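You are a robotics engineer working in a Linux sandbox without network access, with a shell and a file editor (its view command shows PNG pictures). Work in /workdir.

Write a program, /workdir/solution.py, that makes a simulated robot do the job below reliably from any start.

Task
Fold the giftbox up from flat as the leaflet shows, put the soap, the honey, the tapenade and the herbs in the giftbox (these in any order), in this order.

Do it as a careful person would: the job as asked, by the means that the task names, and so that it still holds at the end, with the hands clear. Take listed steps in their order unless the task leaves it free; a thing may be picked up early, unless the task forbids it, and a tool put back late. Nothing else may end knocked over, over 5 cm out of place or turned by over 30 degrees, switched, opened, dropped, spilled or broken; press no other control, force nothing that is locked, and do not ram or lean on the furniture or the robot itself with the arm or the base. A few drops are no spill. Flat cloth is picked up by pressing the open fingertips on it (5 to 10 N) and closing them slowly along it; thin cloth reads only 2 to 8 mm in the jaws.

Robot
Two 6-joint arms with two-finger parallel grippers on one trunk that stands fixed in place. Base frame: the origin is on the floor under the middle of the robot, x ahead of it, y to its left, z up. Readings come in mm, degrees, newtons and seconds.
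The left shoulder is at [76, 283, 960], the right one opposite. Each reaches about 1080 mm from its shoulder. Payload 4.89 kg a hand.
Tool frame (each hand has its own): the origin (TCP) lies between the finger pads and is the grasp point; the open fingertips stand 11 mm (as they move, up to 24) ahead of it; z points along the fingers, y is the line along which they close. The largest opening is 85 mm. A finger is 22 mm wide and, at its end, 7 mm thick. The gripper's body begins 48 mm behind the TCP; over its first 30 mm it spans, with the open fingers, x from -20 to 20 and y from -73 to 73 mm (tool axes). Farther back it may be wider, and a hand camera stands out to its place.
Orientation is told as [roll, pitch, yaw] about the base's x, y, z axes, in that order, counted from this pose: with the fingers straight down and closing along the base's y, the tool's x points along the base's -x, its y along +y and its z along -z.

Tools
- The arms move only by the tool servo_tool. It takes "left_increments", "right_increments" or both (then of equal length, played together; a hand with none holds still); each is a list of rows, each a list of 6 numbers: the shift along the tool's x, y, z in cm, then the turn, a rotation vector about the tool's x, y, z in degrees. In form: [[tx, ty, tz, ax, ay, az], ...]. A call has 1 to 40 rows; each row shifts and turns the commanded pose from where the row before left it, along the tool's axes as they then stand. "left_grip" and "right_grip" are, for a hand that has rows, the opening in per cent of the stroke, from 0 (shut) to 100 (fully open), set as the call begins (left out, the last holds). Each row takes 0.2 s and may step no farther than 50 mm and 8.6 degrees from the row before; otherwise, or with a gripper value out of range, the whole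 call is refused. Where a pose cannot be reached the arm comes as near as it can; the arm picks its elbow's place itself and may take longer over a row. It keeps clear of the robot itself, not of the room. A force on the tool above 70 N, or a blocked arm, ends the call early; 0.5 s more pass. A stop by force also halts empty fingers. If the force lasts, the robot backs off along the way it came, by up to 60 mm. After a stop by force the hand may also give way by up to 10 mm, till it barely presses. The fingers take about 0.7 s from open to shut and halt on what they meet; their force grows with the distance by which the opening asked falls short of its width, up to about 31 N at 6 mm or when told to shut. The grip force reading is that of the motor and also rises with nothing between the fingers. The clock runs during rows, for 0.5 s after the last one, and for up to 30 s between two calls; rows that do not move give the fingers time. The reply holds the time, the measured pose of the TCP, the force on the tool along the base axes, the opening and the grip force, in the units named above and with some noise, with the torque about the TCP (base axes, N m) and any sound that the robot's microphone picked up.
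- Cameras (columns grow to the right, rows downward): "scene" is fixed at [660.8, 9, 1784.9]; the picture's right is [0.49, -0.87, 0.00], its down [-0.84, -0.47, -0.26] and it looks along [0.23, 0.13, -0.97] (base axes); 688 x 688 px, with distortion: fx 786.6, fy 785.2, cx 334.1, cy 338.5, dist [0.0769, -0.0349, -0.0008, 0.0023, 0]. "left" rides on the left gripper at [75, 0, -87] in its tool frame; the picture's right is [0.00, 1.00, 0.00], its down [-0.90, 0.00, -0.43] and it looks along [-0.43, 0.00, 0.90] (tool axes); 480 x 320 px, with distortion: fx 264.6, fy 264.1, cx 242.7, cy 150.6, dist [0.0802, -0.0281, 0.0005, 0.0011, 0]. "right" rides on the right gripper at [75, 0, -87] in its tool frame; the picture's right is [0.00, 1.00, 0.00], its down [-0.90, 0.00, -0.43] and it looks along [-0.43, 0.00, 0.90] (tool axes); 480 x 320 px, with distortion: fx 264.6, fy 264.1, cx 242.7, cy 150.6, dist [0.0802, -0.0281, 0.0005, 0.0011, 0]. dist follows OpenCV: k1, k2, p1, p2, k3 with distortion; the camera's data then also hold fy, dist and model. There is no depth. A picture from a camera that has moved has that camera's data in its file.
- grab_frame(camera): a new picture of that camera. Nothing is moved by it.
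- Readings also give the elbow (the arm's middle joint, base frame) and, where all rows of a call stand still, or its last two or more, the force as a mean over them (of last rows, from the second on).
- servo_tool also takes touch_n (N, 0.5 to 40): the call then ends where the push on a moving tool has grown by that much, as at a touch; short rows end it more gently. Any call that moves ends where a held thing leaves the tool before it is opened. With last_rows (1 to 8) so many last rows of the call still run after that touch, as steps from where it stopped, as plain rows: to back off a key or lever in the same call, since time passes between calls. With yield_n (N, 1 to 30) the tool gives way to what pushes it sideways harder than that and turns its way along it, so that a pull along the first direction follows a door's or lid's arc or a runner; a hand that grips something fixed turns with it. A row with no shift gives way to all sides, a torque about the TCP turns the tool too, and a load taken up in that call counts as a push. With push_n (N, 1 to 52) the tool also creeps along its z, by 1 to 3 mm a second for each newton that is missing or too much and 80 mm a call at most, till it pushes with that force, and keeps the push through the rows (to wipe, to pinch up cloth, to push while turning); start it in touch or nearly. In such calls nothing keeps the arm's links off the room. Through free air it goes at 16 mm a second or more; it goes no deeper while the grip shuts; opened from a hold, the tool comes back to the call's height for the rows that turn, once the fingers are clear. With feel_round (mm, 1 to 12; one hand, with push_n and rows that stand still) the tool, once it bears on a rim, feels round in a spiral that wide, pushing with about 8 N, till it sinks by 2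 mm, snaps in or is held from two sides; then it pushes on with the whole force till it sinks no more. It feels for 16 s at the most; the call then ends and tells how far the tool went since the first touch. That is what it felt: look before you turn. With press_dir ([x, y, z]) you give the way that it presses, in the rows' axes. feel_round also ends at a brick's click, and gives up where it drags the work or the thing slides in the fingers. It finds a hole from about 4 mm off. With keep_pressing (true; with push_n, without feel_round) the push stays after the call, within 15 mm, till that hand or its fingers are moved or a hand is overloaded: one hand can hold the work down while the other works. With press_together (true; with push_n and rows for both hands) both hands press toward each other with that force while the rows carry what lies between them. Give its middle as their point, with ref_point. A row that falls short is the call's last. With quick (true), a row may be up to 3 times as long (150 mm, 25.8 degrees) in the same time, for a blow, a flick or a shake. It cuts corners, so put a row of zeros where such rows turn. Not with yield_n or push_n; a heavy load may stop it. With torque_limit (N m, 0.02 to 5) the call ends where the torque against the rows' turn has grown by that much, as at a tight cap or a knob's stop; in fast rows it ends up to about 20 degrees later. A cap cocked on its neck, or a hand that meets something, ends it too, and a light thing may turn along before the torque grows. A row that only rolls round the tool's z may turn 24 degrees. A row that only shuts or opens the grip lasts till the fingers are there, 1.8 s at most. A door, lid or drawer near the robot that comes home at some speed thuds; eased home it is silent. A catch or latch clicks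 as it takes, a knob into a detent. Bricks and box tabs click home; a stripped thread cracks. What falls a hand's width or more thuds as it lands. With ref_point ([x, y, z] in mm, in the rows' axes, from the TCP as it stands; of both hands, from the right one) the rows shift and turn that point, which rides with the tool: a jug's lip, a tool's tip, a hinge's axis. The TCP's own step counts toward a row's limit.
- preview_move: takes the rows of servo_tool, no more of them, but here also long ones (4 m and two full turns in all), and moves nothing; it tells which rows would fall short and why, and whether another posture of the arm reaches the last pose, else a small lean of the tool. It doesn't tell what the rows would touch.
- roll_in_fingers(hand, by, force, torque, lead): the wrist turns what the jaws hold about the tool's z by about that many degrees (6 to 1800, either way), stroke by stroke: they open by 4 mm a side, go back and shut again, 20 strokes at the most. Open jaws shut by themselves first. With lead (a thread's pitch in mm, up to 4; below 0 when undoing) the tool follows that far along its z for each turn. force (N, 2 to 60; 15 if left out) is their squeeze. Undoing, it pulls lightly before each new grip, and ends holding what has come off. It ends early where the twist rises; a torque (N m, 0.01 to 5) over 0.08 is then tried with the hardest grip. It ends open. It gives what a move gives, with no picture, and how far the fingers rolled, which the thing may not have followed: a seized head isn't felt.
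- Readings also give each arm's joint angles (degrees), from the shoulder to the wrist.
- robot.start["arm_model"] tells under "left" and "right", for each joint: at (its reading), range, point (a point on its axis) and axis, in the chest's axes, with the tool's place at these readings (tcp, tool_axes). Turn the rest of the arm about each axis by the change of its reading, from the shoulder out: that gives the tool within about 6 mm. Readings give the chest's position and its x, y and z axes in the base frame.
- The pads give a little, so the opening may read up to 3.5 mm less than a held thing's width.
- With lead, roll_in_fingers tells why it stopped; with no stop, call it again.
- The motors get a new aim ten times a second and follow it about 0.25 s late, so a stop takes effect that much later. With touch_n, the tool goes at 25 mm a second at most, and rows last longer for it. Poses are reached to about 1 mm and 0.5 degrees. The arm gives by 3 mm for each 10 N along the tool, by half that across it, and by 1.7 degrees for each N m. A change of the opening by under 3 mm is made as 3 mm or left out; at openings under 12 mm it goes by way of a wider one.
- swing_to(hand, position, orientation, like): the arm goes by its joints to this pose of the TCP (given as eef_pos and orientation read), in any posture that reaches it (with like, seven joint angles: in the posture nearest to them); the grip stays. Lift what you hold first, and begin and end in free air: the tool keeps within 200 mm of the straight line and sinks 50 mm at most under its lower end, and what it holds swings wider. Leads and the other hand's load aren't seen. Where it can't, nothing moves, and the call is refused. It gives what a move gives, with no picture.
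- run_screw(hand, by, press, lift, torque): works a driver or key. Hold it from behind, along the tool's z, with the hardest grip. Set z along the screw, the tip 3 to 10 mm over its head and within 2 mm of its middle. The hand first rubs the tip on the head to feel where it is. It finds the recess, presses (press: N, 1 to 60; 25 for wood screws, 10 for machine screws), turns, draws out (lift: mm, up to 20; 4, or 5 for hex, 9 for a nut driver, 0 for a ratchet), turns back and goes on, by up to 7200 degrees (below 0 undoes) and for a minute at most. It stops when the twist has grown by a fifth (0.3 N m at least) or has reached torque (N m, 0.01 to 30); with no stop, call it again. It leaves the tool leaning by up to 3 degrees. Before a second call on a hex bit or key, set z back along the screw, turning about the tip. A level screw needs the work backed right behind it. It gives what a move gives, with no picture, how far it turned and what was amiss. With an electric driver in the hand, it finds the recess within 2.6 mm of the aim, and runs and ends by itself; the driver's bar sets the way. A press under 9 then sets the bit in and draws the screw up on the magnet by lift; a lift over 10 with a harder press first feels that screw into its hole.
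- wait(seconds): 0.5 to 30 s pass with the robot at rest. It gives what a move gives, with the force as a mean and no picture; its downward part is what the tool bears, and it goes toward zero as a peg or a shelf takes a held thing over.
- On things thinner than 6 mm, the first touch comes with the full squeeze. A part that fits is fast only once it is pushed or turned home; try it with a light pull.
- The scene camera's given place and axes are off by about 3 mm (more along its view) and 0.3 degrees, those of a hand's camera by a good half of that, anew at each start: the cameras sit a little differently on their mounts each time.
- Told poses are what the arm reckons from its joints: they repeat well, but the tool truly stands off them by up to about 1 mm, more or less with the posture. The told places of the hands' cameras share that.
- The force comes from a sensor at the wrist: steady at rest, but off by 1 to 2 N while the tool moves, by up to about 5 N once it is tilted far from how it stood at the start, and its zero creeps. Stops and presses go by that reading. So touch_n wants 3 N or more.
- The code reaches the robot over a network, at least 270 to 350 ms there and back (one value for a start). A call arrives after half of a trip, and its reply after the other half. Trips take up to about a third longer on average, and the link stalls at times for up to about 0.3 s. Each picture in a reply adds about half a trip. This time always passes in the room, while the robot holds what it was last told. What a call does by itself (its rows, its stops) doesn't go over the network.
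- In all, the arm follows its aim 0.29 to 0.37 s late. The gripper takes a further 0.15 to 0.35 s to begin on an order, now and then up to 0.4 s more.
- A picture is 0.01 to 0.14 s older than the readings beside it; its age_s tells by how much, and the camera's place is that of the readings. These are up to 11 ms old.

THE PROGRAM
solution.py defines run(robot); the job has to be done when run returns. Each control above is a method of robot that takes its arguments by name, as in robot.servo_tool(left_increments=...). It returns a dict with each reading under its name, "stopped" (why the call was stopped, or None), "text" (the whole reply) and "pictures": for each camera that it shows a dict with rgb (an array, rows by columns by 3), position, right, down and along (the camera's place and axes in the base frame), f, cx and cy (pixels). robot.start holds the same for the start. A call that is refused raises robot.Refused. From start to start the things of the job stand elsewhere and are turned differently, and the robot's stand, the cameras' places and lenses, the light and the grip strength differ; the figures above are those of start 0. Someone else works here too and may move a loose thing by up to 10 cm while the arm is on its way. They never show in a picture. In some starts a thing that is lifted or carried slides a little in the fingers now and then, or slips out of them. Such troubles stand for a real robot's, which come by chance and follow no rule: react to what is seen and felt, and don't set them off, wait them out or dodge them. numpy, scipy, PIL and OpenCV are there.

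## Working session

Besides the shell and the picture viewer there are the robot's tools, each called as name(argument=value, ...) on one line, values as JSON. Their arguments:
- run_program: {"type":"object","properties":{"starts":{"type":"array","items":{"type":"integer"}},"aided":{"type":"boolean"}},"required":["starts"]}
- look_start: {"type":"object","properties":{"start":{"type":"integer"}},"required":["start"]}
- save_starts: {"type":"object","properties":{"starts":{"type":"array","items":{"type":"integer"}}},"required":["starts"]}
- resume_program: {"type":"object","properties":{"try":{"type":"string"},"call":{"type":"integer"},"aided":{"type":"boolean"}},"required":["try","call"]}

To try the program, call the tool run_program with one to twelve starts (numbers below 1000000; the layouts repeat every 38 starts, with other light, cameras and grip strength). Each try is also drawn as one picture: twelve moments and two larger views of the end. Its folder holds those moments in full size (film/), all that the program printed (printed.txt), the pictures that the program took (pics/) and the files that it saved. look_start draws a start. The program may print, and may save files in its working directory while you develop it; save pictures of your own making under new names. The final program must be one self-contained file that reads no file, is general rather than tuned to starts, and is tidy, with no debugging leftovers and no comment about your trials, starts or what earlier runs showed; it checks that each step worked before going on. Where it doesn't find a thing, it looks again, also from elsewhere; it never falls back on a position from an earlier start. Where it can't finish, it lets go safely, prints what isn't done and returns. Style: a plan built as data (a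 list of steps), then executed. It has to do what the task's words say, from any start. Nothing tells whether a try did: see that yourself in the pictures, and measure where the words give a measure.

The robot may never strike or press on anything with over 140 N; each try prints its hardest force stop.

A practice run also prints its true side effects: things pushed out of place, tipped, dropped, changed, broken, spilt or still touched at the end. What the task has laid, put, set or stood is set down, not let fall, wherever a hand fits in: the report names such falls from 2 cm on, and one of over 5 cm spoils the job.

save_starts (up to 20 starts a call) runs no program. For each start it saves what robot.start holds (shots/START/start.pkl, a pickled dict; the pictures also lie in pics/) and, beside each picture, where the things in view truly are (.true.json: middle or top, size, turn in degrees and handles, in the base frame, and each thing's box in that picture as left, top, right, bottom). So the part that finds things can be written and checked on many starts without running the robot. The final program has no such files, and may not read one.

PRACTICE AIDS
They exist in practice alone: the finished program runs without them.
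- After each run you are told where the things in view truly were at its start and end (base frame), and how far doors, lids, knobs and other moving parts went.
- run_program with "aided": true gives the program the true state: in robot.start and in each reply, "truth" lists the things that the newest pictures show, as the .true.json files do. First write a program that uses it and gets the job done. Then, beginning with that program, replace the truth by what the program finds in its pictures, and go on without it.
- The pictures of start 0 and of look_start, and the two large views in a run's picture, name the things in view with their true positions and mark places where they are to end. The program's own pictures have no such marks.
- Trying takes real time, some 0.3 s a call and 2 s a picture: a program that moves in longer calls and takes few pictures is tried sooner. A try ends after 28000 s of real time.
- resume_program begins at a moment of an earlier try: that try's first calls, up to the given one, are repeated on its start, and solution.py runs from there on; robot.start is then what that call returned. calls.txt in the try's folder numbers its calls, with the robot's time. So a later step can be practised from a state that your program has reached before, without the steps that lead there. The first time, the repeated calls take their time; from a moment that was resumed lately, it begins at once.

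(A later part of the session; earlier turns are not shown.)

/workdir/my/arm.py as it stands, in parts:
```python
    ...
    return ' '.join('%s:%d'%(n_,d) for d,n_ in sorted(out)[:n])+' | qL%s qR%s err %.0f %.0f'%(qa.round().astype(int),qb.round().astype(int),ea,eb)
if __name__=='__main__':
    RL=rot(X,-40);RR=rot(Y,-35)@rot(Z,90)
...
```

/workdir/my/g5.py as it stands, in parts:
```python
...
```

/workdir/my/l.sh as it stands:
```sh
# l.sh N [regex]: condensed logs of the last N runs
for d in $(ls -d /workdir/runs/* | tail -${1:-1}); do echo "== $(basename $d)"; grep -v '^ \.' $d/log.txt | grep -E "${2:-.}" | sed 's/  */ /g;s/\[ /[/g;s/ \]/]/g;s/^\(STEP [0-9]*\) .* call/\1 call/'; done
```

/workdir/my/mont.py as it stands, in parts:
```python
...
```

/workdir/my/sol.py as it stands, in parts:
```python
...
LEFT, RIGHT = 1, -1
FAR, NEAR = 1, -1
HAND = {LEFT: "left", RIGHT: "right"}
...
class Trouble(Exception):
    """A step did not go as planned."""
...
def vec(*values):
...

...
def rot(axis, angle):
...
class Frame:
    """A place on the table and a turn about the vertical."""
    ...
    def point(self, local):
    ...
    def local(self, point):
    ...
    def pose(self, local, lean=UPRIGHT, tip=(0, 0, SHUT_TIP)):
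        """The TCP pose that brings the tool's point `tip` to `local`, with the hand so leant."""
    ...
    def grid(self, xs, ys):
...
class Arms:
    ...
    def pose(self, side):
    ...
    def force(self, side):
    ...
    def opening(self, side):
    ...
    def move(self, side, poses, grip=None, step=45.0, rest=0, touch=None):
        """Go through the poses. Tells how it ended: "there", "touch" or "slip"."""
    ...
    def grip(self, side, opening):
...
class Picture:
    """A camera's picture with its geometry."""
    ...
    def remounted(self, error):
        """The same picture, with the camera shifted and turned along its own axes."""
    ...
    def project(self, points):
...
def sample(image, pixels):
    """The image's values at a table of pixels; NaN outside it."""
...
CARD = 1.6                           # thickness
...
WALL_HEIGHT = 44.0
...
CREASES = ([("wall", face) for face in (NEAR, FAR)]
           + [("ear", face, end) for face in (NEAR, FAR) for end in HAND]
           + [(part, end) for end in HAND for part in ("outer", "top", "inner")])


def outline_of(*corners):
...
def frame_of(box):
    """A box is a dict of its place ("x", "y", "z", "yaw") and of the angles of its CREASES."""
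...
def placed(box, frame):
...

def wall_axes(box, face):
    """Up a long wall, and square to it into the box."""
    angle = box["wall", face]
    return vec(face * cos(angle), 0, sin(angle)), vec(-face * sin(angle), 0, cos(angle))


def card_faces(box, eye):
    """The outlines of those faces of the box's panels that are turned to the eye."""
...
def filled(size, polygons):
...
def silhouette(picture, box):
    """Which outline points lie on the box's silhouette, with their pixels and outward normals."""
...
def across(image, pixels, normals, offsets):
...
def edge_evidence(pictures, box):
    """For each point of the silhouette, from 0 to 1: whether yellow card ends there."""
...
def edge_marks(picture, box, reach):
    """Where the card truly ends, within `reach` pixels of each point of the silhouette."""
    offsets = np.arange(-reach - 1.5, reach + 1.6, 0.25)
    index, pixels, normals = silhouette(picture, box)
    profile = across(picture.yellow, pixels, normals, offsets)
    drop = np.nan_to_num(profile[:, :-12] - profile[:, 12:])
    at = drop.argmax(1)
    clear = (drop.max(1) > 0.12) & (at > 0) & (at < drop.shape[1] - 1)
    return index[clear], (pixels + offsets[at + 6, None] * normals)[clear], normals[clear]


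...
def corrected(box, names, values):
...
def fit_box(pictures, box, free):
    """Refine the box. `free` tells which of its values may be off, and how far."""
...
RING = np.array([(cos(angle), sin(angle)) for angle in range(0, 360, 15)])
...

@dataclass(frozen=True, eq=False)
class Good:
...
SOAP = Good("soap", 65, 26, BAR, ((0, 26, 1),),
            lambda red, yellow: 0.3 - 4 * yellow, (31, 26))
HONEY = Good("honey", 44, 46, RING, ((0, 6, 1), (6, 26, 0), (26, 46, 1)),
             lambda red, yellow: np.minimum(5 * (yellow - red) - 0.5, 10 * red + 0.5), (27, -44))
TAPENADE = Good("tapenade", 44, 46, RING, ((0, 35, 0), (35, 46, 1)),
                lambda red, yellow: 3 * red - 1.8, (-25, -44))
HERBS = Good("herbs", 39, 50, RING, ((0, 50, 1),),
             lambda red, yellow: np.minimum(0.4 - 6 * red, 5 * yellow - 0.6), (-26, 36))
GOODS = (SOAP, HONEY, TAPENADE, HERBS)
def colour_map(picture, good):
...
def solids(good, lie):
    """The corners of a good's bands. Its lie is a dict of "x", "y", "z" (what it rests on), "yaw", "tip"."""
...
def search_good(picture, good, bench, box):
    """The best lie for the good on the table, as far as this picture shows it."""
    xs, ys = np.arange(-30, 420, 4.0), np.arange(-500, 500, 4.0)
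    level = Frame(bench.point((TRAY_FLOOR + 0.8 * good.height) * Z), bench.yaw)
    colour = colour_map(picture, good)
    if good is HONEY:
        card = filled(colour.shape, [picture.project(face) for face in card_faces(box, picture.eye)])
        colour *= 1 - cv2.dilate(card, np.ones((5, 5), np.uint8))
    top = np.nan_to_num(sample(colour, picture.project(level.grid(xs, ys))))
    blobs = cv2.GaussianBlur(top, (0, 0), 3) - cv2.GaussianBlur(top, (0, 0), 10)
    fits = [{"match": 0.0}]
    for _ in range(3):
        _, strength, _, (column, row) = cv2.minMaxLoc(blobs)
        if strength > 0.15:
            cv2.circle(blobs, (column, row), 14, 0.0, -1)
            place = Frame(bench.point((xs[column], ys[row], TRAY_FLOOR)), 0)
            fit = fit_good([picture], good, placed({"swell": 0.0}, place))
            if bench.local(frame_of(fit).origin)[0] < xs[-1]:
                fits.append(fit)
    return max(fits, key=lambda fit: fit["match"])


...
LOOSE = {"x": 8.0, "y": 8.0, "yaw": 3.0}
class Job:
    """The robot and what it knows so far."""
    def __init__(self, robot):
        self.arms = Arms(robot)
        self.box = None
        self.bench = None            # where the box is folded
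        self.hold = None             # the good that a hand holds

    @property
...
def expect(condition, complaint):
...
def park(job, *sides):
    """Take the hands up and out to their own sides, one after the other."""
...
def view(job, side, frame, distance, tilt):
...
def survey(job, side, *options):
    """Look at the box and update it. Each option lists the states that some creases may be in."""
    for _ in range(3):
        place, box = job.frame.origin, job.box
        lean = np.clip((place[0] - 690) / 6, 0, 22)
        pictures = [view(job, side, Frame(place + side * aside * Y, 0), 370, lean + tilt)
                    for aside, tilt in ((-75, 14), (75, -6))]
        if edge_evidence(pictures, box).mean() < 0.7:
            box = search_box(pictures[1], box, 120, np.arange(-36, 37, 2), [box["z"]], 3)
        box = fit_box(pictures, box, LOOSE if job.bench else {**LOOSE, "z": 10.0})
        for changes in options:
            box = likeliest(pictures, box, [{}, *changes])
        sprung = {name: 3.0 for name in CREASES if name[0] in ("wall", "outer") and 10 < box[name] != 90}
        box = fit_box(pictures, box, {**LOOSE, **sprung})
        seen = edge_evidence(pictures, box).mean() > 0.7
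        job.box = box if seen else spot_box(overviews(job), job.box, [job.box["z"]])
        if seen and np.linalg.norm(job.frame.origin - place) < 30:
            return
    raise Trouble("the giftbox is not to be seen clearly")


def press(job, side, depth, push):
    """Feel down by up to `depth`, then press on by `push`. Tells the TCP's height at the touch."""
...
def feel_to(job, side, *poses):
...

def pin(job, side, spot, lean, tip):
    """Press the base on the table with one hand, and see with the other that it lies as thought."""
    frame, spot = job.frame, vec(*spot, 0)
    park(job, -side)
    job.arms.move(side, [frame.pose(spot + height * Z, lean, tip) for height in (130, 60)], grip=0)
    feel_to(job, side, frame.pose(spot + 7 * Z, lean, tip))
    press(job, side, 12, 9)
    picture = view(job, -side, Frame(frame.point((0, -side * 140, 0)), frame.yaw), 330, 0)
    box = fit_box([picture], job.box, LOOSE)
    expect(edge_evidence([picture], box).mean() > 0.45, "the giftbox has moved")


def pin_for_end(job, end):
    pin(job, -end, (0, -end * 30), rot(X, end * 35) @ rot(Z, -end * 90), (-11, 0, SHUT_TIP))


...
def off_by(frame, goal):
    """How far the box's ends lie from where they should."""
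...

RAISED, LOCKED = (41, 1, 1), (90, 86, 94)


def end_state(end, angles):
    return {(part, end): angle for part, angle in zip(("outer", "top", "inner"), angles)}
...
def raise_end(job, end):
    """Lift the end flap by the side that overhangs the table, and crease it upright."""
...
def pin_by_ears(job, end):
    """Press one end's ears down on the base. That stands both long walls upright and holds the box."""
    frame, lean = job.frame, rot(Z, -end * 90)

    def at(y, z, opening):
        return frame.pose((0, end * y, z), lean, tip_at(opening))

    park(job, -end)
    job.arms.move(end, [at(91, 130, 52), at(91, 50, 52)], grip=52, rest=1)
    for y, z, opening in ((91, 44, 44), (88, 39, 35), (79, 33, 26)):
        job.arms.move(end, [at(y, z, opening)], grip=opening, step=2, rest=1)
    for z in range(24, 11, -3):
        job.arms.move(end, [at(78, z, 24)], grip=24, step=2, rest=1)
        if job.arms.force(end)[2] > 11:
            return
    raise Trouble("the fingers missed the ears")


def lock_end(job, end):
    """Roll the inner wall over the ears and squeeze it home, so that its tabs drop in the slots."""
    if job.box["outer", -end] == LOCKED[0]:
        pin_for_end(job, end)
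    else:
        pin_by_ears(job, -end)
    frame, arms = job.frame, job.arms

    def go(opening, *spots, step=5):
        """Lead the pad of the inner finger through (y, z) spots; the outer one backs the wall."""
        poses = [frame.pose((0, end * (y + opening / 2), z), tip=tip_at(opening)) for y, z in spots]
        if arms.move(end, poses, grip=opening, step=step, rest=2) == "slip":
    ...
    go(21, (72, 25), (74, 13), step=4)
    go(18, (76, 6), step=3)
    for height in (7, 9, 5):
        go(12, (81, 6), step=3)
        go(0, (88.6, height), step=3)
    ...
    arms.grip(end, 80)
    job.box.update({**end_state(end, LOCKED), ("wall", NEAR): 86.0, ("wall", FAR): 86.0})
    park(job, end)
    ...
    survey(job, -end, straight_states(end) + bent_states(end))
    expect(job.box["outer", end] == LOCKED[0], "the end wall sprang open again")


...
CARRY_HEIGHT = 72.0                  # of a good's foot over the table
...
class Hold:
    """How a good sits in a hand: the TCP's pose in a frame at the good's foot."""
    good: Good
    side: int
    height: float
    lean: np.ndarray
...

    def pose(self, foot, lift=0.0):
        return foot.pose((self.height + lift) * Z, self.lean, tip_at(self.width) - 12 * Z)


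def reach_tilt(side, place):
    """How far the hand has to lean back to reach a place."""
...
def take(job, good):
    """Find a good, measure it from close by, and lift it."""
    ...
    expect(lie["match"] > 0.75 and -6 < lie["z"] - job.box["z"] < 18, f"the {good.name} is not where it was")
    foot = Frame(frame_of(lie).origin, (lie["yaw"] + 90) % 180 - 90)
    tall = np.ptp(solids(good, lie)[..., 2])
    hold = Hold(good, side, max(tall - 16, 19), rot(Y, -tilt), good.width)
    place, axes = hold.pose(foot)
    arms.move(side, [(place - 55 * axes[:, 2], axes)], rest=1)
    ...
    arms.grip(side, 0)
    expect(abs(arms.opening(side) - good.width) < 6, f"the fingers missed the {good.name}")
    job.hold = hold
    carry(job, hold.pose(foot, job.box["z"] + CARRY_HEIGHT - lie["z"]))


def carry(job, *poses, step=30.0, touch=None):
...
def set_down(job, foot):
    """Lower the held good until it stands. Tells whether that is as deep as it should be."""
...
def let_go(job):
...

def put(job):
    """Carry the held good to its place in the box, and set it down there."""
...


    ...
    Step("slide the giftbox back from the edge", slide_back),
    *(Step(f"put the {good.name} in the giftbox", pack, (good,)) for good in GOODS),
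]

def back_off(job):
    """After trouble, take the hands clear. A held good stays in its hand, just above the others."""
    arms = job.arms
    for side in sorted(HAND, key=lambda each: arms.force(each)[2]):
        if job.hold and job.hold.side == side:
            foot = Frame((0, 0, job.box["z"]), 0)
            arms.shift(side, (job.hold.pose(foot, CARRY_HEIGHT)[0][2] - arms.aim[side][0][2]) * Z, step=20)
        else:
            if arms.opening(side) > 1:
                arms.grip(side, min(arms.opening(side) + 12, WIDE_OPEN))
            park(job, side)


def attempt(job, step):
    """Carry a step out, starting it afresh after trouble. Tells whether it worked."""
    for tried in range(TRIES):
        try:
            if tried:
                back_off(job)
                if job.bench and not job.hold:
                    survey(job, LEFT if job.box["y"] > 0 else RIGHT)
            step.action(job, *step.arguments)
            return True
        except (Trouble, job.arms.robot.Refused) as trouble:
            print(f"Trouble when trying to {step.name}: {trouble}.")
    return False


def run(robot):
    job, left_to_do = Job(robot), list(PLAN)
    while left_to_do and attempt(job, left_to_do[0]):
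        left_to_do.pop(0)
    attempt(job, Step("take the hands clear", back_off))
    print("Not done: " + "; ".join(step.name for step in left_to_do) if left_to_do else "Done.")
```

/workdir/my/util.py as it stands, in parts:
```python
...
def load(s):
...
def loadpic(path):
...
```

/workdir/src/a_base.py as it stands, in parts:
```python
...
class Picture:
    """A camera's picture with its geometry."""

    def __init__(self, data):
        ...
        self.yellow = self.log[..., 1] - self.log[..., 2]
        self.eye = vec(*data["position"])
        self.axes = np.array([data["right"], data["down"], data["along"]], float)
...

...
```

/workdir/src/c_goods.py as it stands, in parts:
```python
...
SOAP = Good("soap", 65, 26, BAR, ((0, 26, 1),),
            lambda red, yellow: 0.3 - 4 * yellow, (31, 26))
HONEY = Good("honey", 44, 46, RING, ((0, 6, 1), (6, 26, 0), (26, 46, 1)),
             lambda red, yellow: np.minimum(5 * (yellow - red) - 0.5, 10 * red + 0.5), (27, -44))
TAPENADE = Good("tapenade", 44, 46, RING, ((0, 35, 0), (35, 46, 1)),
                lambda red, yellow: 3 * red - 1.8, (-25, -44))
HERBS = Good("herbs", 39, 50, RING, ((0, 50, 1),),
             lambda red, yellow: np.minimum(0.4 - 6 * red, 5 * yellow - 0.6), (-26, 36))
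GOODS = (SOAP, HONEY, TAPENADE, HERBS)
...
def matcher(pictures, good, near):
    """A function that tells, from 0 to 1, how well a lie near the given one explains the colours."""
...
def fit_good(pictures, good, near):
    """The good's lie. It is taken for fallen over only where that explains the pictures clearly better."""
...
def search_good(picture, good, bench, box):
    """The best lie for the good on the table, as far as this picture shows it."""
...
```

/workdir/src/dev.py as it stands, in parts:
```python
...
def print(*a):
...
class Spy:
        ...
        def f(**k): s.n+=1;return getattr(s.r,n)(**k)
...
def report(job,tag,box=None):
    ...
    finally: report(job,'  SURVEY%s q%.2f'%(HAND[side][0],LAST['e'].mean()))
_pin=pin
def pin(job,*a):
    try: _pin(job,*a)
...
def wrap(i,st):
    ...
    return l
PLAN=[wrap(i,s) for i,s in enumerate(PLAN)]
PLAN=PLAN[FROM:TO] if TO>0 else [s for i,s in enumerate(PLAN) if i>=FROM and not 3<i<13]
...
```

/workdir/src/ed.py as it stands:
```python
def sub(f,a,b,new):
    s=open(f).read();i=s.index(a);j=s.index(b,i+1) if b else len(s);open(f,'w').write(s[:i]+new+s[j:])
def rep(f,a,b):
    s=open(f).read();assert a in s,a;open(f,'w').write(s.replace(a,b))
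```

View /workdir/my/v.jpg

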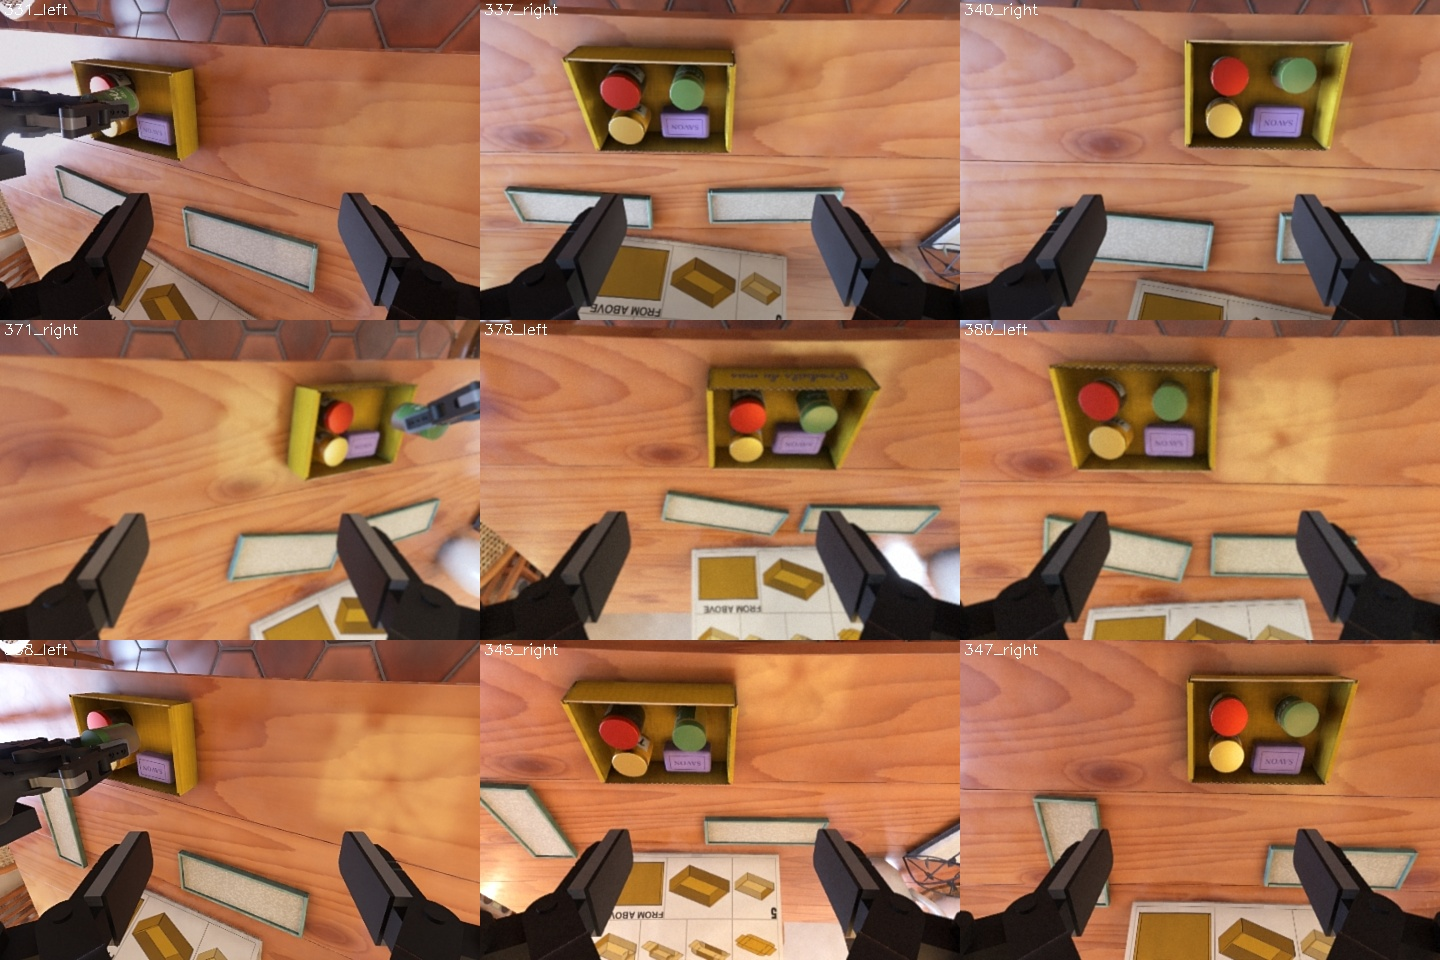

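```bash
cd /workdir && awk '/STEP 14/,0' runs/028_start20/log.txt | grep -E '^ \..* w ([0-6][0-9.]*) |TROUB' | sed 's/  */ /g' | cut -c1-150 | head -16; cd my; cat > g6.py <<'E'
from util import *
import glob,re,sys
from sol import *
np.set_printoptions(precision=1,suppress=True,linewidth=200)
def shots(run):
    H=pickle.load(open(run+'/truth.pkl','rb'));fs=[f for f in sorted(glob.glob(run+'/pics/*.png')) if '/000_' not in f]
    assert len(fs)==len(H)
    return [(n,f,H[n]) for n,f in zip(sorted(H),fs)]
def states(run): return sorted((pickle.load(open(f,'rb')) for f in glob.glob(run+'/state*.pkl')),key=lambda s:s[1])
def pic(f,mounts): return Picture(loadpic(f)).remounted(mounts.get(f.split('_')[-1][:-4],np.zeros(6)))
def mounts(run):
    m=re.findall(r'CALIB \[(.*?)\]',open(run+'/log.txt').read())
    return {h:np.array(x.split(),float) for h,x in zip(('left','right'),m)}
def surveys(run):
    L=open(run+'/log.txt').read().splitlines();S={n:(f,T) for n,f,T in shots(run)};step=0
    for i,l in enumerate(L):
        if l.startswith('STEP'): step=int(l.split()[1])
        if 'SURVEY' in l:
            n=int([x for x in L[:i] if x.startswith(' .')][-1].split()[0][1:])
            yield step,[S[n-1][0],S[n+1][0]],S[n+1][1],l
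if __name__=='__main__':
  ims=[]
  for run in sorted(glob.glob('/workdir/runs/028*')):
    M=mounts(run);box=states(run)[-1][2]['box']
    for step,fs,T,l in surveys(run):
        if step<13: continue
        ps=[pic(f,M) for f in fs];g=T['giftbox'];true=Frame((*g['centre'][:2],box['z']),g['yaw']%180-90)
        b={**placed(box,true),('wall',NEAR):88,('wall',FAR):88};b['x']+=2
        b=fit_box(ps,b,LOOSE);print(step,(frame_of(b).origin-true.origin)[:2],'%.1f %.2f'%(b['yaw']-true.yaw,edge_evidence(ps,b).mean()),end=' | ')
        if step==13+(4 if '20' in run else 0):
            for p in ps:
                im=cv2.cvtColor(np.uint8(np.clip(p.yellow*170,0,255)),cv2.COLOR_GRAY2BGR);c=p.project(true.origin).astype(int);x0,y0=max(c[0]-120,0),max(c[1]-80,0)
                im=cv2.resize(im[y0:y0+160,x0:x0+240],None,fx=2,fy=2)
                for q in silhouette(p,placed(b,true))[1]: cv2.circle(im,tuple(((q-(x0,y0))*2+.5).round().astype(int).tolist()),1,(0,0,255),-1)
                ims.append(im)
    print()
  cv2.imwrite('v.jpg',np.vstack([np.hstack(ims[0::2]),np.hstack(ims[1::2])]))
E
python3 g6.py
```

```text
 .233 l [992. 206.8 795. ] F [0. 1.5 1.5] w 64.9 oF 0.2 
 .234 l [991.6 206.6 859.6] F [-0.1 0.3 -1.5] w 54.0 oF 0.0 stopped in row 3 (left hand): the held thing left the tool
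 TROUBLE Trouble('the soap slipped out')
 .235 l [991.6 206.6 859.3] F [-0.3 0.5 -1.4] w 65.5 oF -0.1 
 .236 l [ 580.2 399.9 1000.2] F [ 0.1 0.3 -0.8] w 65.5 oF 0.2 
 .251 l [987.8 204. 797.1] F [-0.9 0.7 -0.6] w 65.5 oF 0.2 
 .252 l [987.4 204. 860.6] F [-0.3 0.3 -2.6] w 65.5 oF 0.5 
 .253 l [767.3 74.1 861.7] F [-0.3 0.8 -2. ] w 65.1 oF 0.3 
 .256 l [767.5 74.2 795. ] F [-0.1 0.2 0.1] w 65.1 oF 0.2 touch
 .273 l [993.8 318.1 810.7] F [-0.3 0.2 1.8] w 44.1 oF 0.0 
 .274 l [993.7 318.5 875.1] F [-0.5 0.6 -2.1] w 44.1 oF -0.2 
 .275 l [761.8 5.4 875.7] F [-0.1 0.7 -1.6] w 44.1 oF -0.1 
 .278 l [761.4 4.8 804.7] F [-0.5 0.6 0.2] w 44.1 oF 0.3 touch
 .279 l [761.4 4.9 804.7] F [-0.3 0.7 -0.6] w 52.1 oF 0.5 
 .280 l [761.3 5. 895.3] F [-0.3 0.7 -1.3] w 52.1 oF 0.6 
 .296 r [957.4 -81.4 810.4] F [-0.1 0.9 -0.2] w 43.7 oF -0.2 
13 [0.4 1.1] -0.2 0.98 | 14 [0.4 0.6] 0.4 0.90 | 15 [0.8 4.2] -0.1 0.97 | 16 [0.8 1.7] -0.3 0.98 | 17 [0.8 1.5] -0.5 0.98 | 
13 [-1.2  0. ] -0.5 0.88 | 14 [-1.4 -0.1] 0.6 0.95 | 15 [-0.3  0.1] 0.4 0.91 | 16 [-0.1  0.4] -0.5 0.86 | 17 [-0.2  0.5] -0.4 0.87 | 
13 [-0.5  0. ] -0.1 0.97 | 14 [-0.7  0.8] 0.3 0.98 | 14 [-0.9  0.7] 0.3 0.98 | 15 [-0.7  1.3] 0.5 0.97 | 16 [-0.5  0.2] -0.1 0.93 | 17 [0. 1.] 1.3 0.89 | 
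```

View /workdir/my/v.jpg

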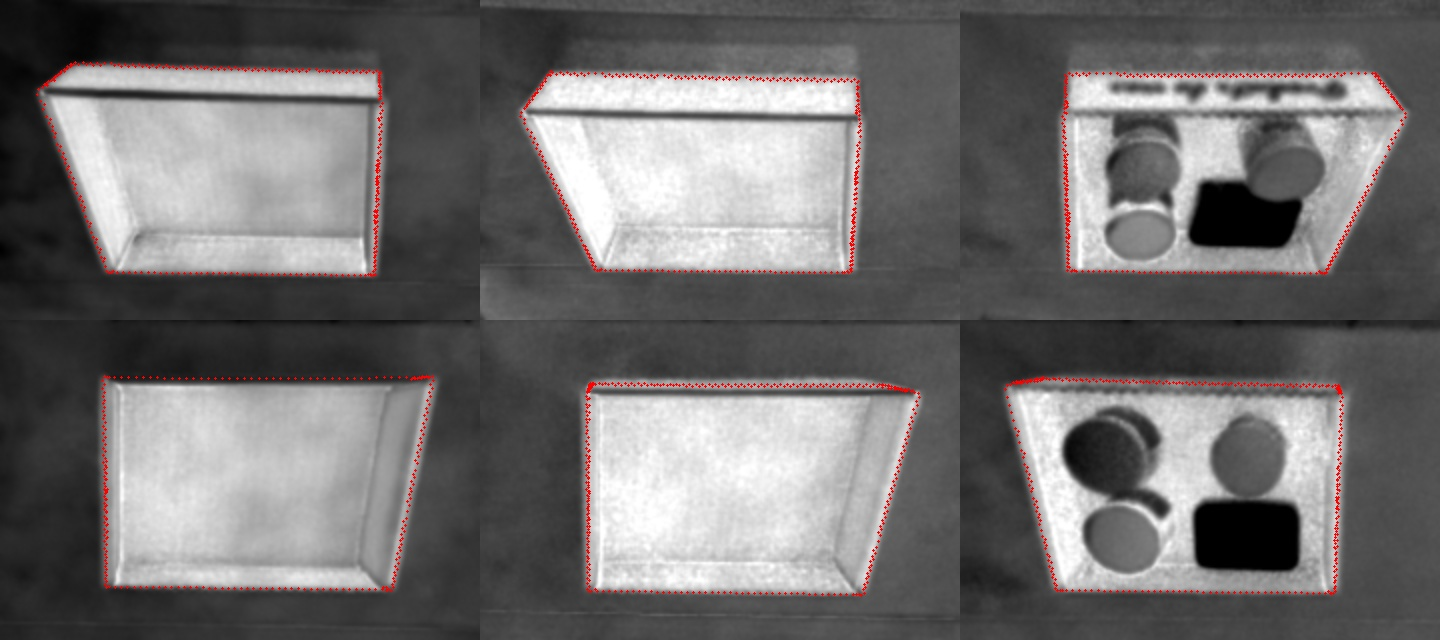

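```bash
cd /workdir/my; cat > g7.py <<'E'
from g6 import *
import sol
old=sol.edge_marks
def new(picture, box, reach):
    offsets = np.arange(-reach - 1.5, reach + 4.6, 0.25)
    index, pixels, normals = silhouette(picture, box)
    profile = across(picture.yellow, pixels, normals, offsets)
    drop = np.nan_to_num(profile[:, :-24] - np.maximum(profile[:, 12:-12], profile[:, 24:]))
    at = drop.argmax(1)
    clear = (drop.max(1) > 0.12) & (at > 0) & (at < drop.shape[1] - 1)
    return index[clear], (pixels + offsets[at + 6, None] * normals)[clear], normals[clear]
rng=np.random.default_rng(0);E={}
for run in sorted(glob.glob('/workdir/runs/028*')):
    M=mounts(run);ST={s[0]:s[2]['box'] for s in states(run)}
    for step,fs,T,l in {s[0]:s for s in surveys(run)}.values():
        if step<4: continue
        box=ST[min(step+1,17)];ps=[pic(f,M) for f in fs];g=T['giftbox'];true=Frame((*g['centre'][:2],box['z']),g['yaw']%180-90)
        b0=corrected(placed(box,true),('x','y','yaw'),rng.normal(size=3)*(3,3,1))
        for f in (NEAR,FAR):
            if b0['wall',f]>60: b0['wall',f]=88 if step>10 else 75
        for k,fn in enumerate((old,new)):
            sol.edge_marks=fn;b=fit_box(ps,b0,LOOSE)
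            sp={n:3. for n in CREASES if n[0] in('wall','outer') and 10<b[n]<85}
            b=fit_box(ps,b,{**LOOSE,**sp})
            E.setdefault((step,k),[]).append([*(frame_of(b).origin-true.origin)[:2],b['yaw']-true.yaw])
for s in range(4,18): print(s,*(np.array(E[s,k]).T.ravel() for k in (0,1)))
E
python3 g7.py | sed 's/  */ /g'
```

```text
4 [ 0.1 -1.3 -0.4 -0.6 0.8 0.9 0.2 0.5 -0.4] [ 0.1 -1.3 -0.4 -0.6 0.8 0.8 0.2 0.4 -0.3]
5 [-0.7 -1.8 -0.7 0.3 0.8 0.1 0.3 0.4 0.4] [-0.6 -1.7 -0.7 0.3 0.8 0.2 0.4 0.4 0.4]
6 [-0.4 4.1 -0.3 0.5 0.2 0.7 0.4 0.3 0.6] [-0.4 -1.4 -0.3 0.5 0.4 0.7 0.4 0.5 0.6]
7 [ 0.1 -0.6 -1.3 0.2 1. 0.1 0.3 0.4 0.5] [ 0.1 -0.6 -1.3 0.2 0.8 0.1 0.3 0.4 0.5]
8 [-0.1 -1.3 -0.8 0.7 -0.7 0.2 0.5 0.1 0.7] [-0. -1.3 -0.9 0.8 -0.6 0.2 0.4 0.1 0.7]
9 [-0.2 -1.3 -0.9 -0.1 -0.5 0.7 0.5 0.1 0.1] [-0.1 -1.3 -0.9 -0. -0.4 0.7 0.5 0.1 0.1]
10 [ 0.8 -0.9 -0.3 1.5 0.4 0.8 0.1 0.3 0.5] [ 0.8 -0.9 -0.3 1.5 0.4 0.8 0.1 0.3 0.5]
11 [-1.4 -2.5 -1.8 2.3 1.7 1.2 -0.2 0.8 0.4] [-1.4 -2.6 -1.9 2.3 1.7 1.2 -0.2 0.8 0.4]
12 [-0.6 -1.3 -1.5 2. -0.8 0.3 -0.4 0.3 0.7] [-0.6 -1.3 -1.6 2. -0.8 0.4 -0.4 0.4 0.7]
13 [ 0.5 -1.3 -0.6 1.1 0. 0.1 -0.4 -0.4 -0.1] [ 0.5 -2.1 -0.6 1.1 0.4 0.1 -0.3 0. -0.1]
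14 [ 0.3 -1.5 -1. 0.6 -0.1 0.7 0.3 0.4 0.2] [ 0.4 -1.7 -1. 0.9 -0.4 0.6 0.4 -0.1 0.2]
15 [ 0.8 -0.3 -0.8 4.2 0.1 1.2 -0.1 0.4 0.5] [ 0.8 -1. -1. 4.4 -0.3 1.2 -0.1 0.1 0.4]
16 [ 0.7 -0.2 -0.6 1.7 0.4 0.2 -0.3 -0.4 -0.1] [ 0.7 -1.1 -0.7 1.8 0.7 0.1 -0.4 0.3 -0.2]
17 [ 0.8 -0.3 -0.9 1.5 0.6 0.9 -0.5 -0.4 0.6] [ 0.8 -1.1 -1.2 1.5 1. 0.7 -0.5 0.2 0.3]
```

```bash
cd /workdir/my; cat > g8.py <<'E'
from g6 import *
run='/workdir/runs/028_start11';M=mounts(run);box=states(run)[-1][2]['box']
for step,fs,T,l in surveys(run):
    if step in(14,15):
        g=T['giftbox'];true=Frame((*g['centre'][:2],box['z']),g['yaw']%180-90)
        for f in fs:
            b=fit_box([pic(f,M)],{**placed(box,true),('wall',NEAR):88,('wall',FAR):88},LOOSE);print(step,f[-14:],frame_of(b).origin-true.origin,loadpic(f).get('age_s'),loadpic(f)['position'])
E
python3 g8.py; cd ../runs/028_start11/pics; python3 ../../../my/mont.py /workdir/my/v.jpg 4 360 $(cd /workdir/my; python3 g8.py | awk '{print $2}' | sed 's/.*\///')
```

```text
14 s/266_left.png [-0.2  0.2  0. ] 0.022 [ 522.7  -29.3 1094. ]
14 s/268_left.png [2.2 4.1 0. ] 0.027 [ 645.5  121.7 1132.2]
15 s/290_left.png [-0.   1.5  0. ] 0.043 [ 522.9  -29.1 1094.6]
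15 s/292_left.png [2.2 4.8 0. ] 0.028 [ 645.1  120.6 1133. ]
```

View /workdir/my/v.jpg

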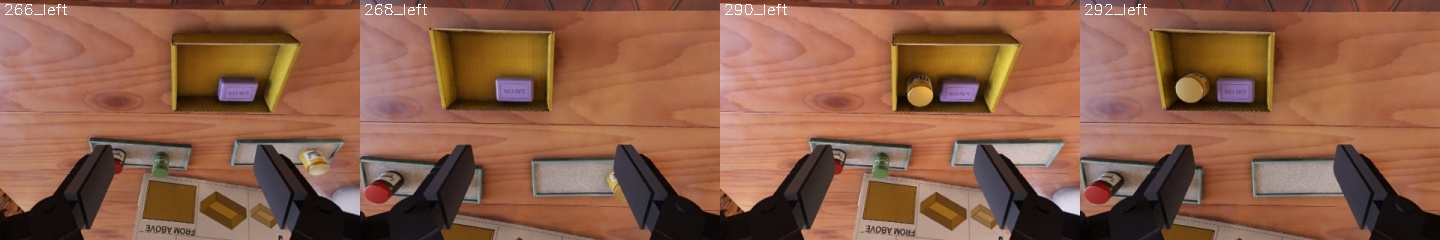

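```bash
cd /workdir/src && python3 - <<'E'
from ed import *
rep('b_box.py','reach + 1.6, 0.25)','reach + 4.6, 0.25)')
rep('b_box.py','profile[:, :-12] - profile[:, 12:])','profile[:, :-24] - np.maximum(profile[:, 12:-12], profile[:, 24:]))')
rep('d_fold.py','''        sprung = {name: 3.0 for name in CREASES if name[0] in ("wall", "outer") and 10 < box[name] != 90}
''','''        springy = ("outer",) if is_locked(box, LEFT) or is_locked(box, RIGHT) else ("outer", "wall")
        sprung = {name: 3.0 for name in CREASES if name[0] in springy and 10 < box[name] != LOCKED[0]}
''')
rep('d_fold.py','''("wall", NEAR): 86.0, ("wall", FAR): 86.0''','''("wall", NEAR): 88.0, ("wall", FAR): 88.0''')
rep('d_fold.py','RAISED, LOCKED = (41, 1, 1), (90, 86, 94)\n\n\n','')
rep('b_box.py','''"top", "inner")])
''','''"top", "inner")])
RAISED, LOCKED = (41, 1, 1), (90, 86, 94)   # angles of an end's outer, top and inner creases
''')
rep('b_box.py','def wall_axes','''def is_locked(box, end):
    return box["outer", end] == LOCKED[0]


def wall_axes''')
rep('d_fold.py','''    if job.box["outer", -end] == LOCKED[0]:
''','''    if job.box["outer", end] < 32:
        raise_end(job, end)
    if is_locked(job.box, -end):
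''')
rep('d_fold.py','expect(job.box["outer", end] == LOCKED[0],','expect(is_locked(job.box, end),')
sub('d_fold.py','def pin(job','def pin_for_end','''def check_pinned(job, side):
    """See with the free hand that the pinned box lies as thought."""
    frame = job.frame
    picture = view(job, side, Frame(frame.point((0, side * 140, 0)), frame.yaw), 330, 0)
    box = fit_box([picture], job.box, LOOSE)
    expect(edge_evidence([picture], box).mean() > 0.45 and off_by(frame_of(box), frame) < 14,
           "the giftbox has moved")


def pin(job, side, spot, lean, tip):
    """Press the base on the table with one hand."""
    frame, spot = job.frame, vec(*spot, 0)
    park(job, -side)
    job.arms.move(side, [frame.pose(spot + height * Z, lean, tip) for height in (130, 60)], grip=0)
    feel_to(job, side, frame.pose(spot + 7 * Z, lean, tip))
    press(job, side, 12, 9)
    check_pinned(job, -side)


''')
rep('d_fold.py','self.hold = None             # the good that a hand holds','''self.hold = None             # the good that a hand holds
        self.handled = set()         # the goods that have been lifted''')
rep('c_goods.py','(31, 26))','(29, 26))')
rep('c_goods.py','(27, -44))','(26, -44))')
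rep('c_goods.py','(-25, -44))','(-27, -44))')
rep('c_goods.py','(-26, 36))','(-27, 36))')
rep('c_goods.py','''    colour = colour_map(picture, good)
    if good is HONEY:
        card = filled(colour.shape, [picture.project(face) for face in card_faces(box, picture.eye)])
        colour *= 1 - cv2.dilate(card, np.ones((5, 5), np.uint8))
''','''    card = filled(picture.red.shape, [picture.project(face) for face in card_faces(box, picture.eye)])
    colour = colour_map(picture, good) * (1 - cv2.dilate(card, np.ones((5, 5), np.uint8)))
''')
open('c_goods.py','a').write('''def shows_inside(picture, good, box):
    """From 0 to 1, how clearly a picture from above shows the good in the box."""
    rim = Frame(frame_of(box).point(WALL_HEIGHT * Z), box["yaw"])
    pixels = picture.project(rim.grid(np.arange(-54, 55, 2.0), np.arange(-78, 79, 2.0)))
    yellow = np.nan_to_num(sample(picture.yellow, pixels))
    seen = np.nan_to_num(sample(colour_map(picture, good), pixels)) * (yellow < np.percentile(yellow, 75) - 0.3)
    return cv2.blur(seen, (11, 11), borderType=cv2.BORDER_CONSTANT).max()


''')
rep('e_pack.py','''    """How a good sits in a hand: the TCP's pose in a frame at the good's foot."""
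    good: Good
    side: int
''','''    """How a good sits in a hand."""
    good: Good
    source: Frame
    side: int
''')
rep('e_pack.py','''    def pose(self, foot, lift=0.0):
''','''    def pose(self, foot, lift=0.0):
        """The TCP pose that holds the good so far over a place."""
''')
rep('e_pack.py','''    foot = Frame(frame_of(lie).origin, (lie["yaw"] + 90) % 180 - 90)
    tall = np.ptp(solids(good, lie)[..., 2])
    hold = Hold(good, side, max(tall - 16, 19), rot(Y, -tilt), good.width)
''','''    span = 90 if good.section is RING else 180
    foot = Frame(frame_of(lie).origin, (lie["yaw"] + span / 2) % span - span / 2)
    _, width, tall = np.ptp(foot.local(solids(good, lie)), axis=(0, 1))
    hold = Hold(good, foot, side, max(tall - 16, 19), rot(Y, -tilt), width)
''')
rep('e_pack.py','arms.opening(side) - good.width','arms.opening(side) - width')
sub('e_pack.py','def put(job)',None,'''def put_back(job):
    source = job.hold.source
    carry(job, job.hold.pose(source, job.box["z"] + CARRY_HEIGHT - source.origin[2]))
    set_down(job, source)
    let_go(job)


def put_in(job):
    """Carry the held good to its place in the box, and set it down there."""
    hold = job.hold
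    for _ in range(3):
        foot = Frame(job.frame.point((*hold.good.spot, CARD)), job.frame.yaw)
        carry(job, hold.pose(foot, CARRY_HEIGHT))
        if not watch_box(job, -hold.side):
            continue
        if set_down(job, foot):
            return let_go(job)
        carry(job, hold.pose(foot, CARRY_HEIGHT))
        put_back(job)
        raise Trouble(f"the {hold.good.name} does not go down into the giftbox")
    raise Trouble("the giftbox does not stay in its place")


def contents(job, side):
    """The goods that are seen in the box."""
    park(job, -side)
    survey(job, side)
    picture = view(job, side, job.frame, 300, reach_tilt(side, job.frame.origin + 100 * X) - 10)
    return [good for good in GOODS if shows_inside(picture, good, job.box) > 0.5]


def pack(job, good):
    if not job.hold:
        if good in job.handled and good in contents(job, LEFT):
            return
        take(job, good)
    side = job.hold.side
    put_in(job)
    expect(good in contents(job, side), f"the {good.name} is not in the giftbox")


''')
rep('e_pack.py','''    job.hold = hold
''','''    job.hold = hold
    job.handled.add(good)
''')
sub('f_plan.py','@dataclass','PLAN','''def back_off(job):
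    """Take the hands clear, a pressing one last. A held good stays held, just above the others."""
    arms = job.arms
    for side in sorted(HAND, key=lambda each: arms.force(each)[2]):
        if job.hold and job.hold.side == side:
            place, axes = arms.aim[side]
            carry(job, (vec(*place[:2], job.hold.pose(job.frame, CARRY_HEIGHT)[0][2]), axes))
        else:
            if 0.8 < arms.opening(side) < 75:
                arms.grip(side, max(arms.opening(side) + 10, 44))
            park(job, side)


def stand_clear(job):
    back_off(job)
    if job.hold:
        put_back(job)
        back_off(job)


@dataclass(frozen=True)
class Step:
    name: str
    action: object
    arguments: tuple = ()
    needed_later: bool = True


STAND_CLEAR = Step("take the hands clear", stand_clear)
''')
rep('f_plan.py','pack, (good,))','pack, (good,), needed_later=False)')
s=open('f_plan.py').read();i=s.rindex('def back_off');j=s.index('def attempt');open('f_plan.py','w').write(s[:i]+s[j:])
sub('f_plan.py','def run(',None,'''def run(robot):
    job, undone = Job(robot), []
    for step in PLAN:
        if any(earlier.needed_later for earlier in undone):
            undone.append(step)
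        elif not attempt(job, step):
            undone.append(step)
            attempt(job, STAND_CLEAR)
    if not attempt(job, STAND_CLEAR):
        undone.append(STAND_CLEAR)
    print("Not done: " + "; ".join(step.name for step in undone) + "." if undone else "The job is done.")
''')
rep('dev.py',"PLAN=[wrap(i,s) for","""_si=shows_inside
def shows_inside(p,g,b):
    if g is SOAP: print('  INSIDE',*('%.2f'%_si(p,x,b) for x in GOODS))
    return _si(p,g,b)
_wb=watch_box
def watch_box(job,side):
    try: return _wb(job,side)
    finally: report(job,'  WATCH q%.2f'%LAST['e'].mean(),LAST['b'])
PLAN=[wrap(i,s) for""")
rep('dev.py',"""_pin=pin
def pin(job,*a):""","""_pin=check_pinned
def check_pinned(job,*a):""")
rep('d_fold.py','''        if job.arms.force(end)[2] > 11:
            return
''','''        if job.arms.force(end)[2] > 11:
            return check_pinned(job, -end)
''')
E
python3 build.py dev; cd ../my; cat > g9.py <<'E'
from g6 import *
for run in sorted(glob.glob('/workdir/runs/028*')):
    M=mounts(run);box=states(run)[-1][2]['box']
    for step,fs,T,l in surveys(run):
        if step>12: print(step,np.array([shows_inside(pic(fs[1],M),g,box) for g in GOODS]),end='')
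    print()
E
python3 g9.py; python3 g5.py; python3 -m pyflakes sol.py 2>&1 | head
```

```text
13 [0.  0.8 0.  0. ]14 [1.  0.4 0.  0. ]15 [1.  0.9 0.  0. ]16 [1. 1. 1. 0.]17 [1.  0.7 1.  1. ]
13 [0.  0.8 0.  0. ]14 [1.  0.9 0.  0. ]15 [1. 1. 0. 0.]16 [1. 1. 1. 0.]17 [1.  1.  1.  0.3]
13 [0.  0.6 0.  0. ]14 [0. 0. 0. 0.]14 [1.  0.8 0.  0. ]15 [1. 1. 0. 0.]16 [1.  1.  1.  0.1]17 [1. 1. 1. 1.]
soap [-1.5  0.1  3. ] -0.04 0.98512506 0.5213549137115479
honey [ 0.6 -0.1  0.5] -0.03 0.95459646 0.34946703910827637
tapenade [ 1.4 -1.2 -0.5] -0.09 0.98833174 0.10933113098144531
herbs [-1.2 -0.4  3.5] -0.08 0.9040628 0.19472575187683105
python3.13: No module named pyflakes
```

```bash
cd /workdir/my; cat > g9.py <<'E'
from g6 import *
np.set_printoptions(precision=2)
for run in sorted(glob.glob('/workdir/runs/028*')):
    M=mounts(run)
    step,fs,T,l=list(surveys(run))[-1]
    for f in fs:
        p=pic(f,M);lo,hi=np.percentile(p.red,[55,85]);m=(p.red>lo)&(p.red<hi);ref=p.log[m].mean(0)
        out=['table',np.array([ref[0]-ref[1],ref[1]-ref[2],ref[2]])]
        for n in ('honey','herbs','giftbox'):
            P=vec(*T[n]['centre'][:2],T[n]['foot_top_z'][1])+(n=='giftbox')*vec(-10,0,0);u,v=p.project(P).round().astype(int);L=p.log[v-3:v+4,u-3:u+4].mean((0,1))-ref
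            out+=[n,np.array([L[0]-L[1],L[1]-L[2],L[2]])]
        print(*out)
E
python3 g9.py | sed 's/  */ /g'
```

```text
table [0.36 0.4 4.41] honey [-0.17 0.12 0.18] herbs [-0.63 -0. 0.19] giftbox [ 0. 0.76 -1.09]
table [0.36 0.34 4.42] honey [-0.18 0.39 0.09] herbs [-0.56 0.08 0.14] giftbox [ 0.01 0.9 -1.2 ]
table [0.49 0.45 4.4 ] honey [-0.15 0.29 -0.1 ] herbs [-0.62 0.11 -0.08] giftbox [-0.05 1. -1.17]
table [0.5 0.43 4.3 ] honey [-0.28 0.42 0.17] herbs [-0.41 0.14 0.16] giftbox [-0.05 1.05 -1.19]
table [0.42 0.42 4.43] honey [-0.21 0.38 -0.04] herbs [-0.48 0.12 0.08] giftbox [-0.07 0.88 -1. ]
table [0.42 0.41 4.45] honey [-0.2 0.22 0.07] herbs [-0.61 0.1 -0.06] giftbox [-0.07 0.85 -0.96]
```

```bash
cd /workdir/src && python3 - <<'E'
from ed import *
sub('a_base.py','''    """A camera's picture with''','''        self.eye = vec''','''    """A camera's picture with its geometry. Colours are logarithms, counted from the table's wood."""

    def __init__(self, data):
        log = np.log(cv2.GaussianBlur(np.asarray(data["rgb"], np.float32), (0, 0), 0.6) + 10)
        red = log[..., 0] - log[..., 1]
        low, high = np.percentile(red, [62, 85])
        self.log = log - np.median(log[(low <= red) & (red <= high)], 0)
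        self.red = self.log[..., 0] - self.log[..., 1]
        self.yellow = self.log[..., 1] - self.log[..., 2]
''')
rep('c_goods.py','0.3 - 4 * yellow','-1.1 - 4.5 * yellow')
rep('c_goods.py','5 * (yellow - red) - 0.5, 10 * red + 0.5','5 * (yellow - red) - 0.75, 10 * red + 4.2')
rep('c_goods.py','3 * red - 1.8','3 * red - 0.75')
rep('c_goods.py','0.4 - 6 * red, 5 * yellow - 0.6','-1.6 - 6 * red, 5 * yellow + 1.1')
rep('c_goods.py','''    yellow = np.nan_to_num(sample(picture.yellow, pixels))
    seen = np.nan_to_num(sample(colour_map(picture, good), pixels)) * (yellow < np.percentile(yellow, 75) - 0.3)
''','''    not_card = picture.yellow - picture.log[..., 2] < 1
    seen = np.nan_to_num(sample(colour_map(picture, good) * not_card, pixels))
''')
E
python3 build.py dev; cd ../my; cat > g9.py <<'E'
from g6 import *
def fits(run):
    L=open(run+'/log.txt').read().splitlines();S={n:(f,T) for n,f,T in shots(run)}
    for i,l in enumerate(L):
        if 'FIT2' in l:
            n=int([x for x in L[:i] if x.startswith(' .')][-1].split()[0][1:]);k=sorted(S).index(n+1)
            yield [g for g in GOODS if g.name in l][0],[S[j][0] for j in sorted(S)[k-2:k+2]],S[n+1][1]
if __name__=='__main__':
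  for run in sorted(sum((glob.glob('/workdir/runs/%s*'%a) for a in sys.argv[1:]),[])):
    M=mounts(run);D=states(run)[-1][2];box=D['box'];print(run[14:],end=' ')
    for g,fs,T in fits(run):
        ps=[pic(f,M) for f in fs];t=T[g.name];l=search_good(ps[0],g,Frame(*D['bench']),box);l2=fit_good(ps[1:3],g,l)
        print(g.name[:2],'%.2f %.2f %.2f'%(l['match'],l2['match'],matcher(ps[3:],g,l2)(l2)),frame_of(l2).origin-(*t['centre'][:2],t['foot_top_z'][0]),end=' ')
    print()
    if '028' in run: print(*(np.array([shows_inside(pic(fs[1],M),g,box) for g in GOODS]) for step,fs,T,l in surveys(run) if step>12))
E
python3 g9.py 026 028 | sed 's/  */ /g'
```

```text
026_start2 so 0.97 0.85 0.43 [-32.5 -15.3 35.5] ho 0.90 0.96 0.98 [ 0.9 -0. -1.5] ta 0.91 0.99 0.99 [ 0.6 -0.9 -0.5] he 0.86 0.92 0.93 [0.1 0. 0.5] 
028_start11 so 0.95 0.89 0.49 [-26.9 -20.9 35. ] ho 0.95 0.97 0.97 [-0.2 1.8 -1. ] ta 0.91 0.99 0.99 [ 0.2 0.6 -0. ] he 0.93 0.66 0.94 [-1.3 0.7 4. ] 
[0. 0.6 0. 0.2] [1. 0.1 0. 0. ] [1. 1. 0. 0.3] [1. 1. 0.9 0.1] [1. 1. 0.9 1. ]
028_start13 so 0.98 0.85 0.37 [-42.6 -23.3 29.6] ho 0.94 0.69 0.95 [-1.4 -0.2 1.1] ta 0.92 0.96 0.98 [-1.3 1.2 -0.9] he 0.84 0.89 0.93 [-0.9 0.4 1.1] 
[0. 0. 0. 0.] [1. 0. 0. 0.] [1. 1. 0. 0.] [1. 1. 0.5 0.5] [1. 1. 0.5 1. ]
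028_start20 so 0.98 0.88 0.41 [-39. -23.6 34.3] so 0.99 0.88 0.38 [-41.9 -19. 33.8] ho 0.91 0.68 0.96 [ 0.9 0.6 -1.7] ta 0.91 0.98 0.98 [-0.3 0.6 -0.7] he 0.85 0.46 0.79 [13.9 2.8 -4.7] 
[0. 0. 0. 0.] [0. 0. 0. 0.] [1. 0.1 0. 0. ] [1. 1. 0. 0.] [1. 1. 0.6 0.4] [1. 1. 1. 1.]
```

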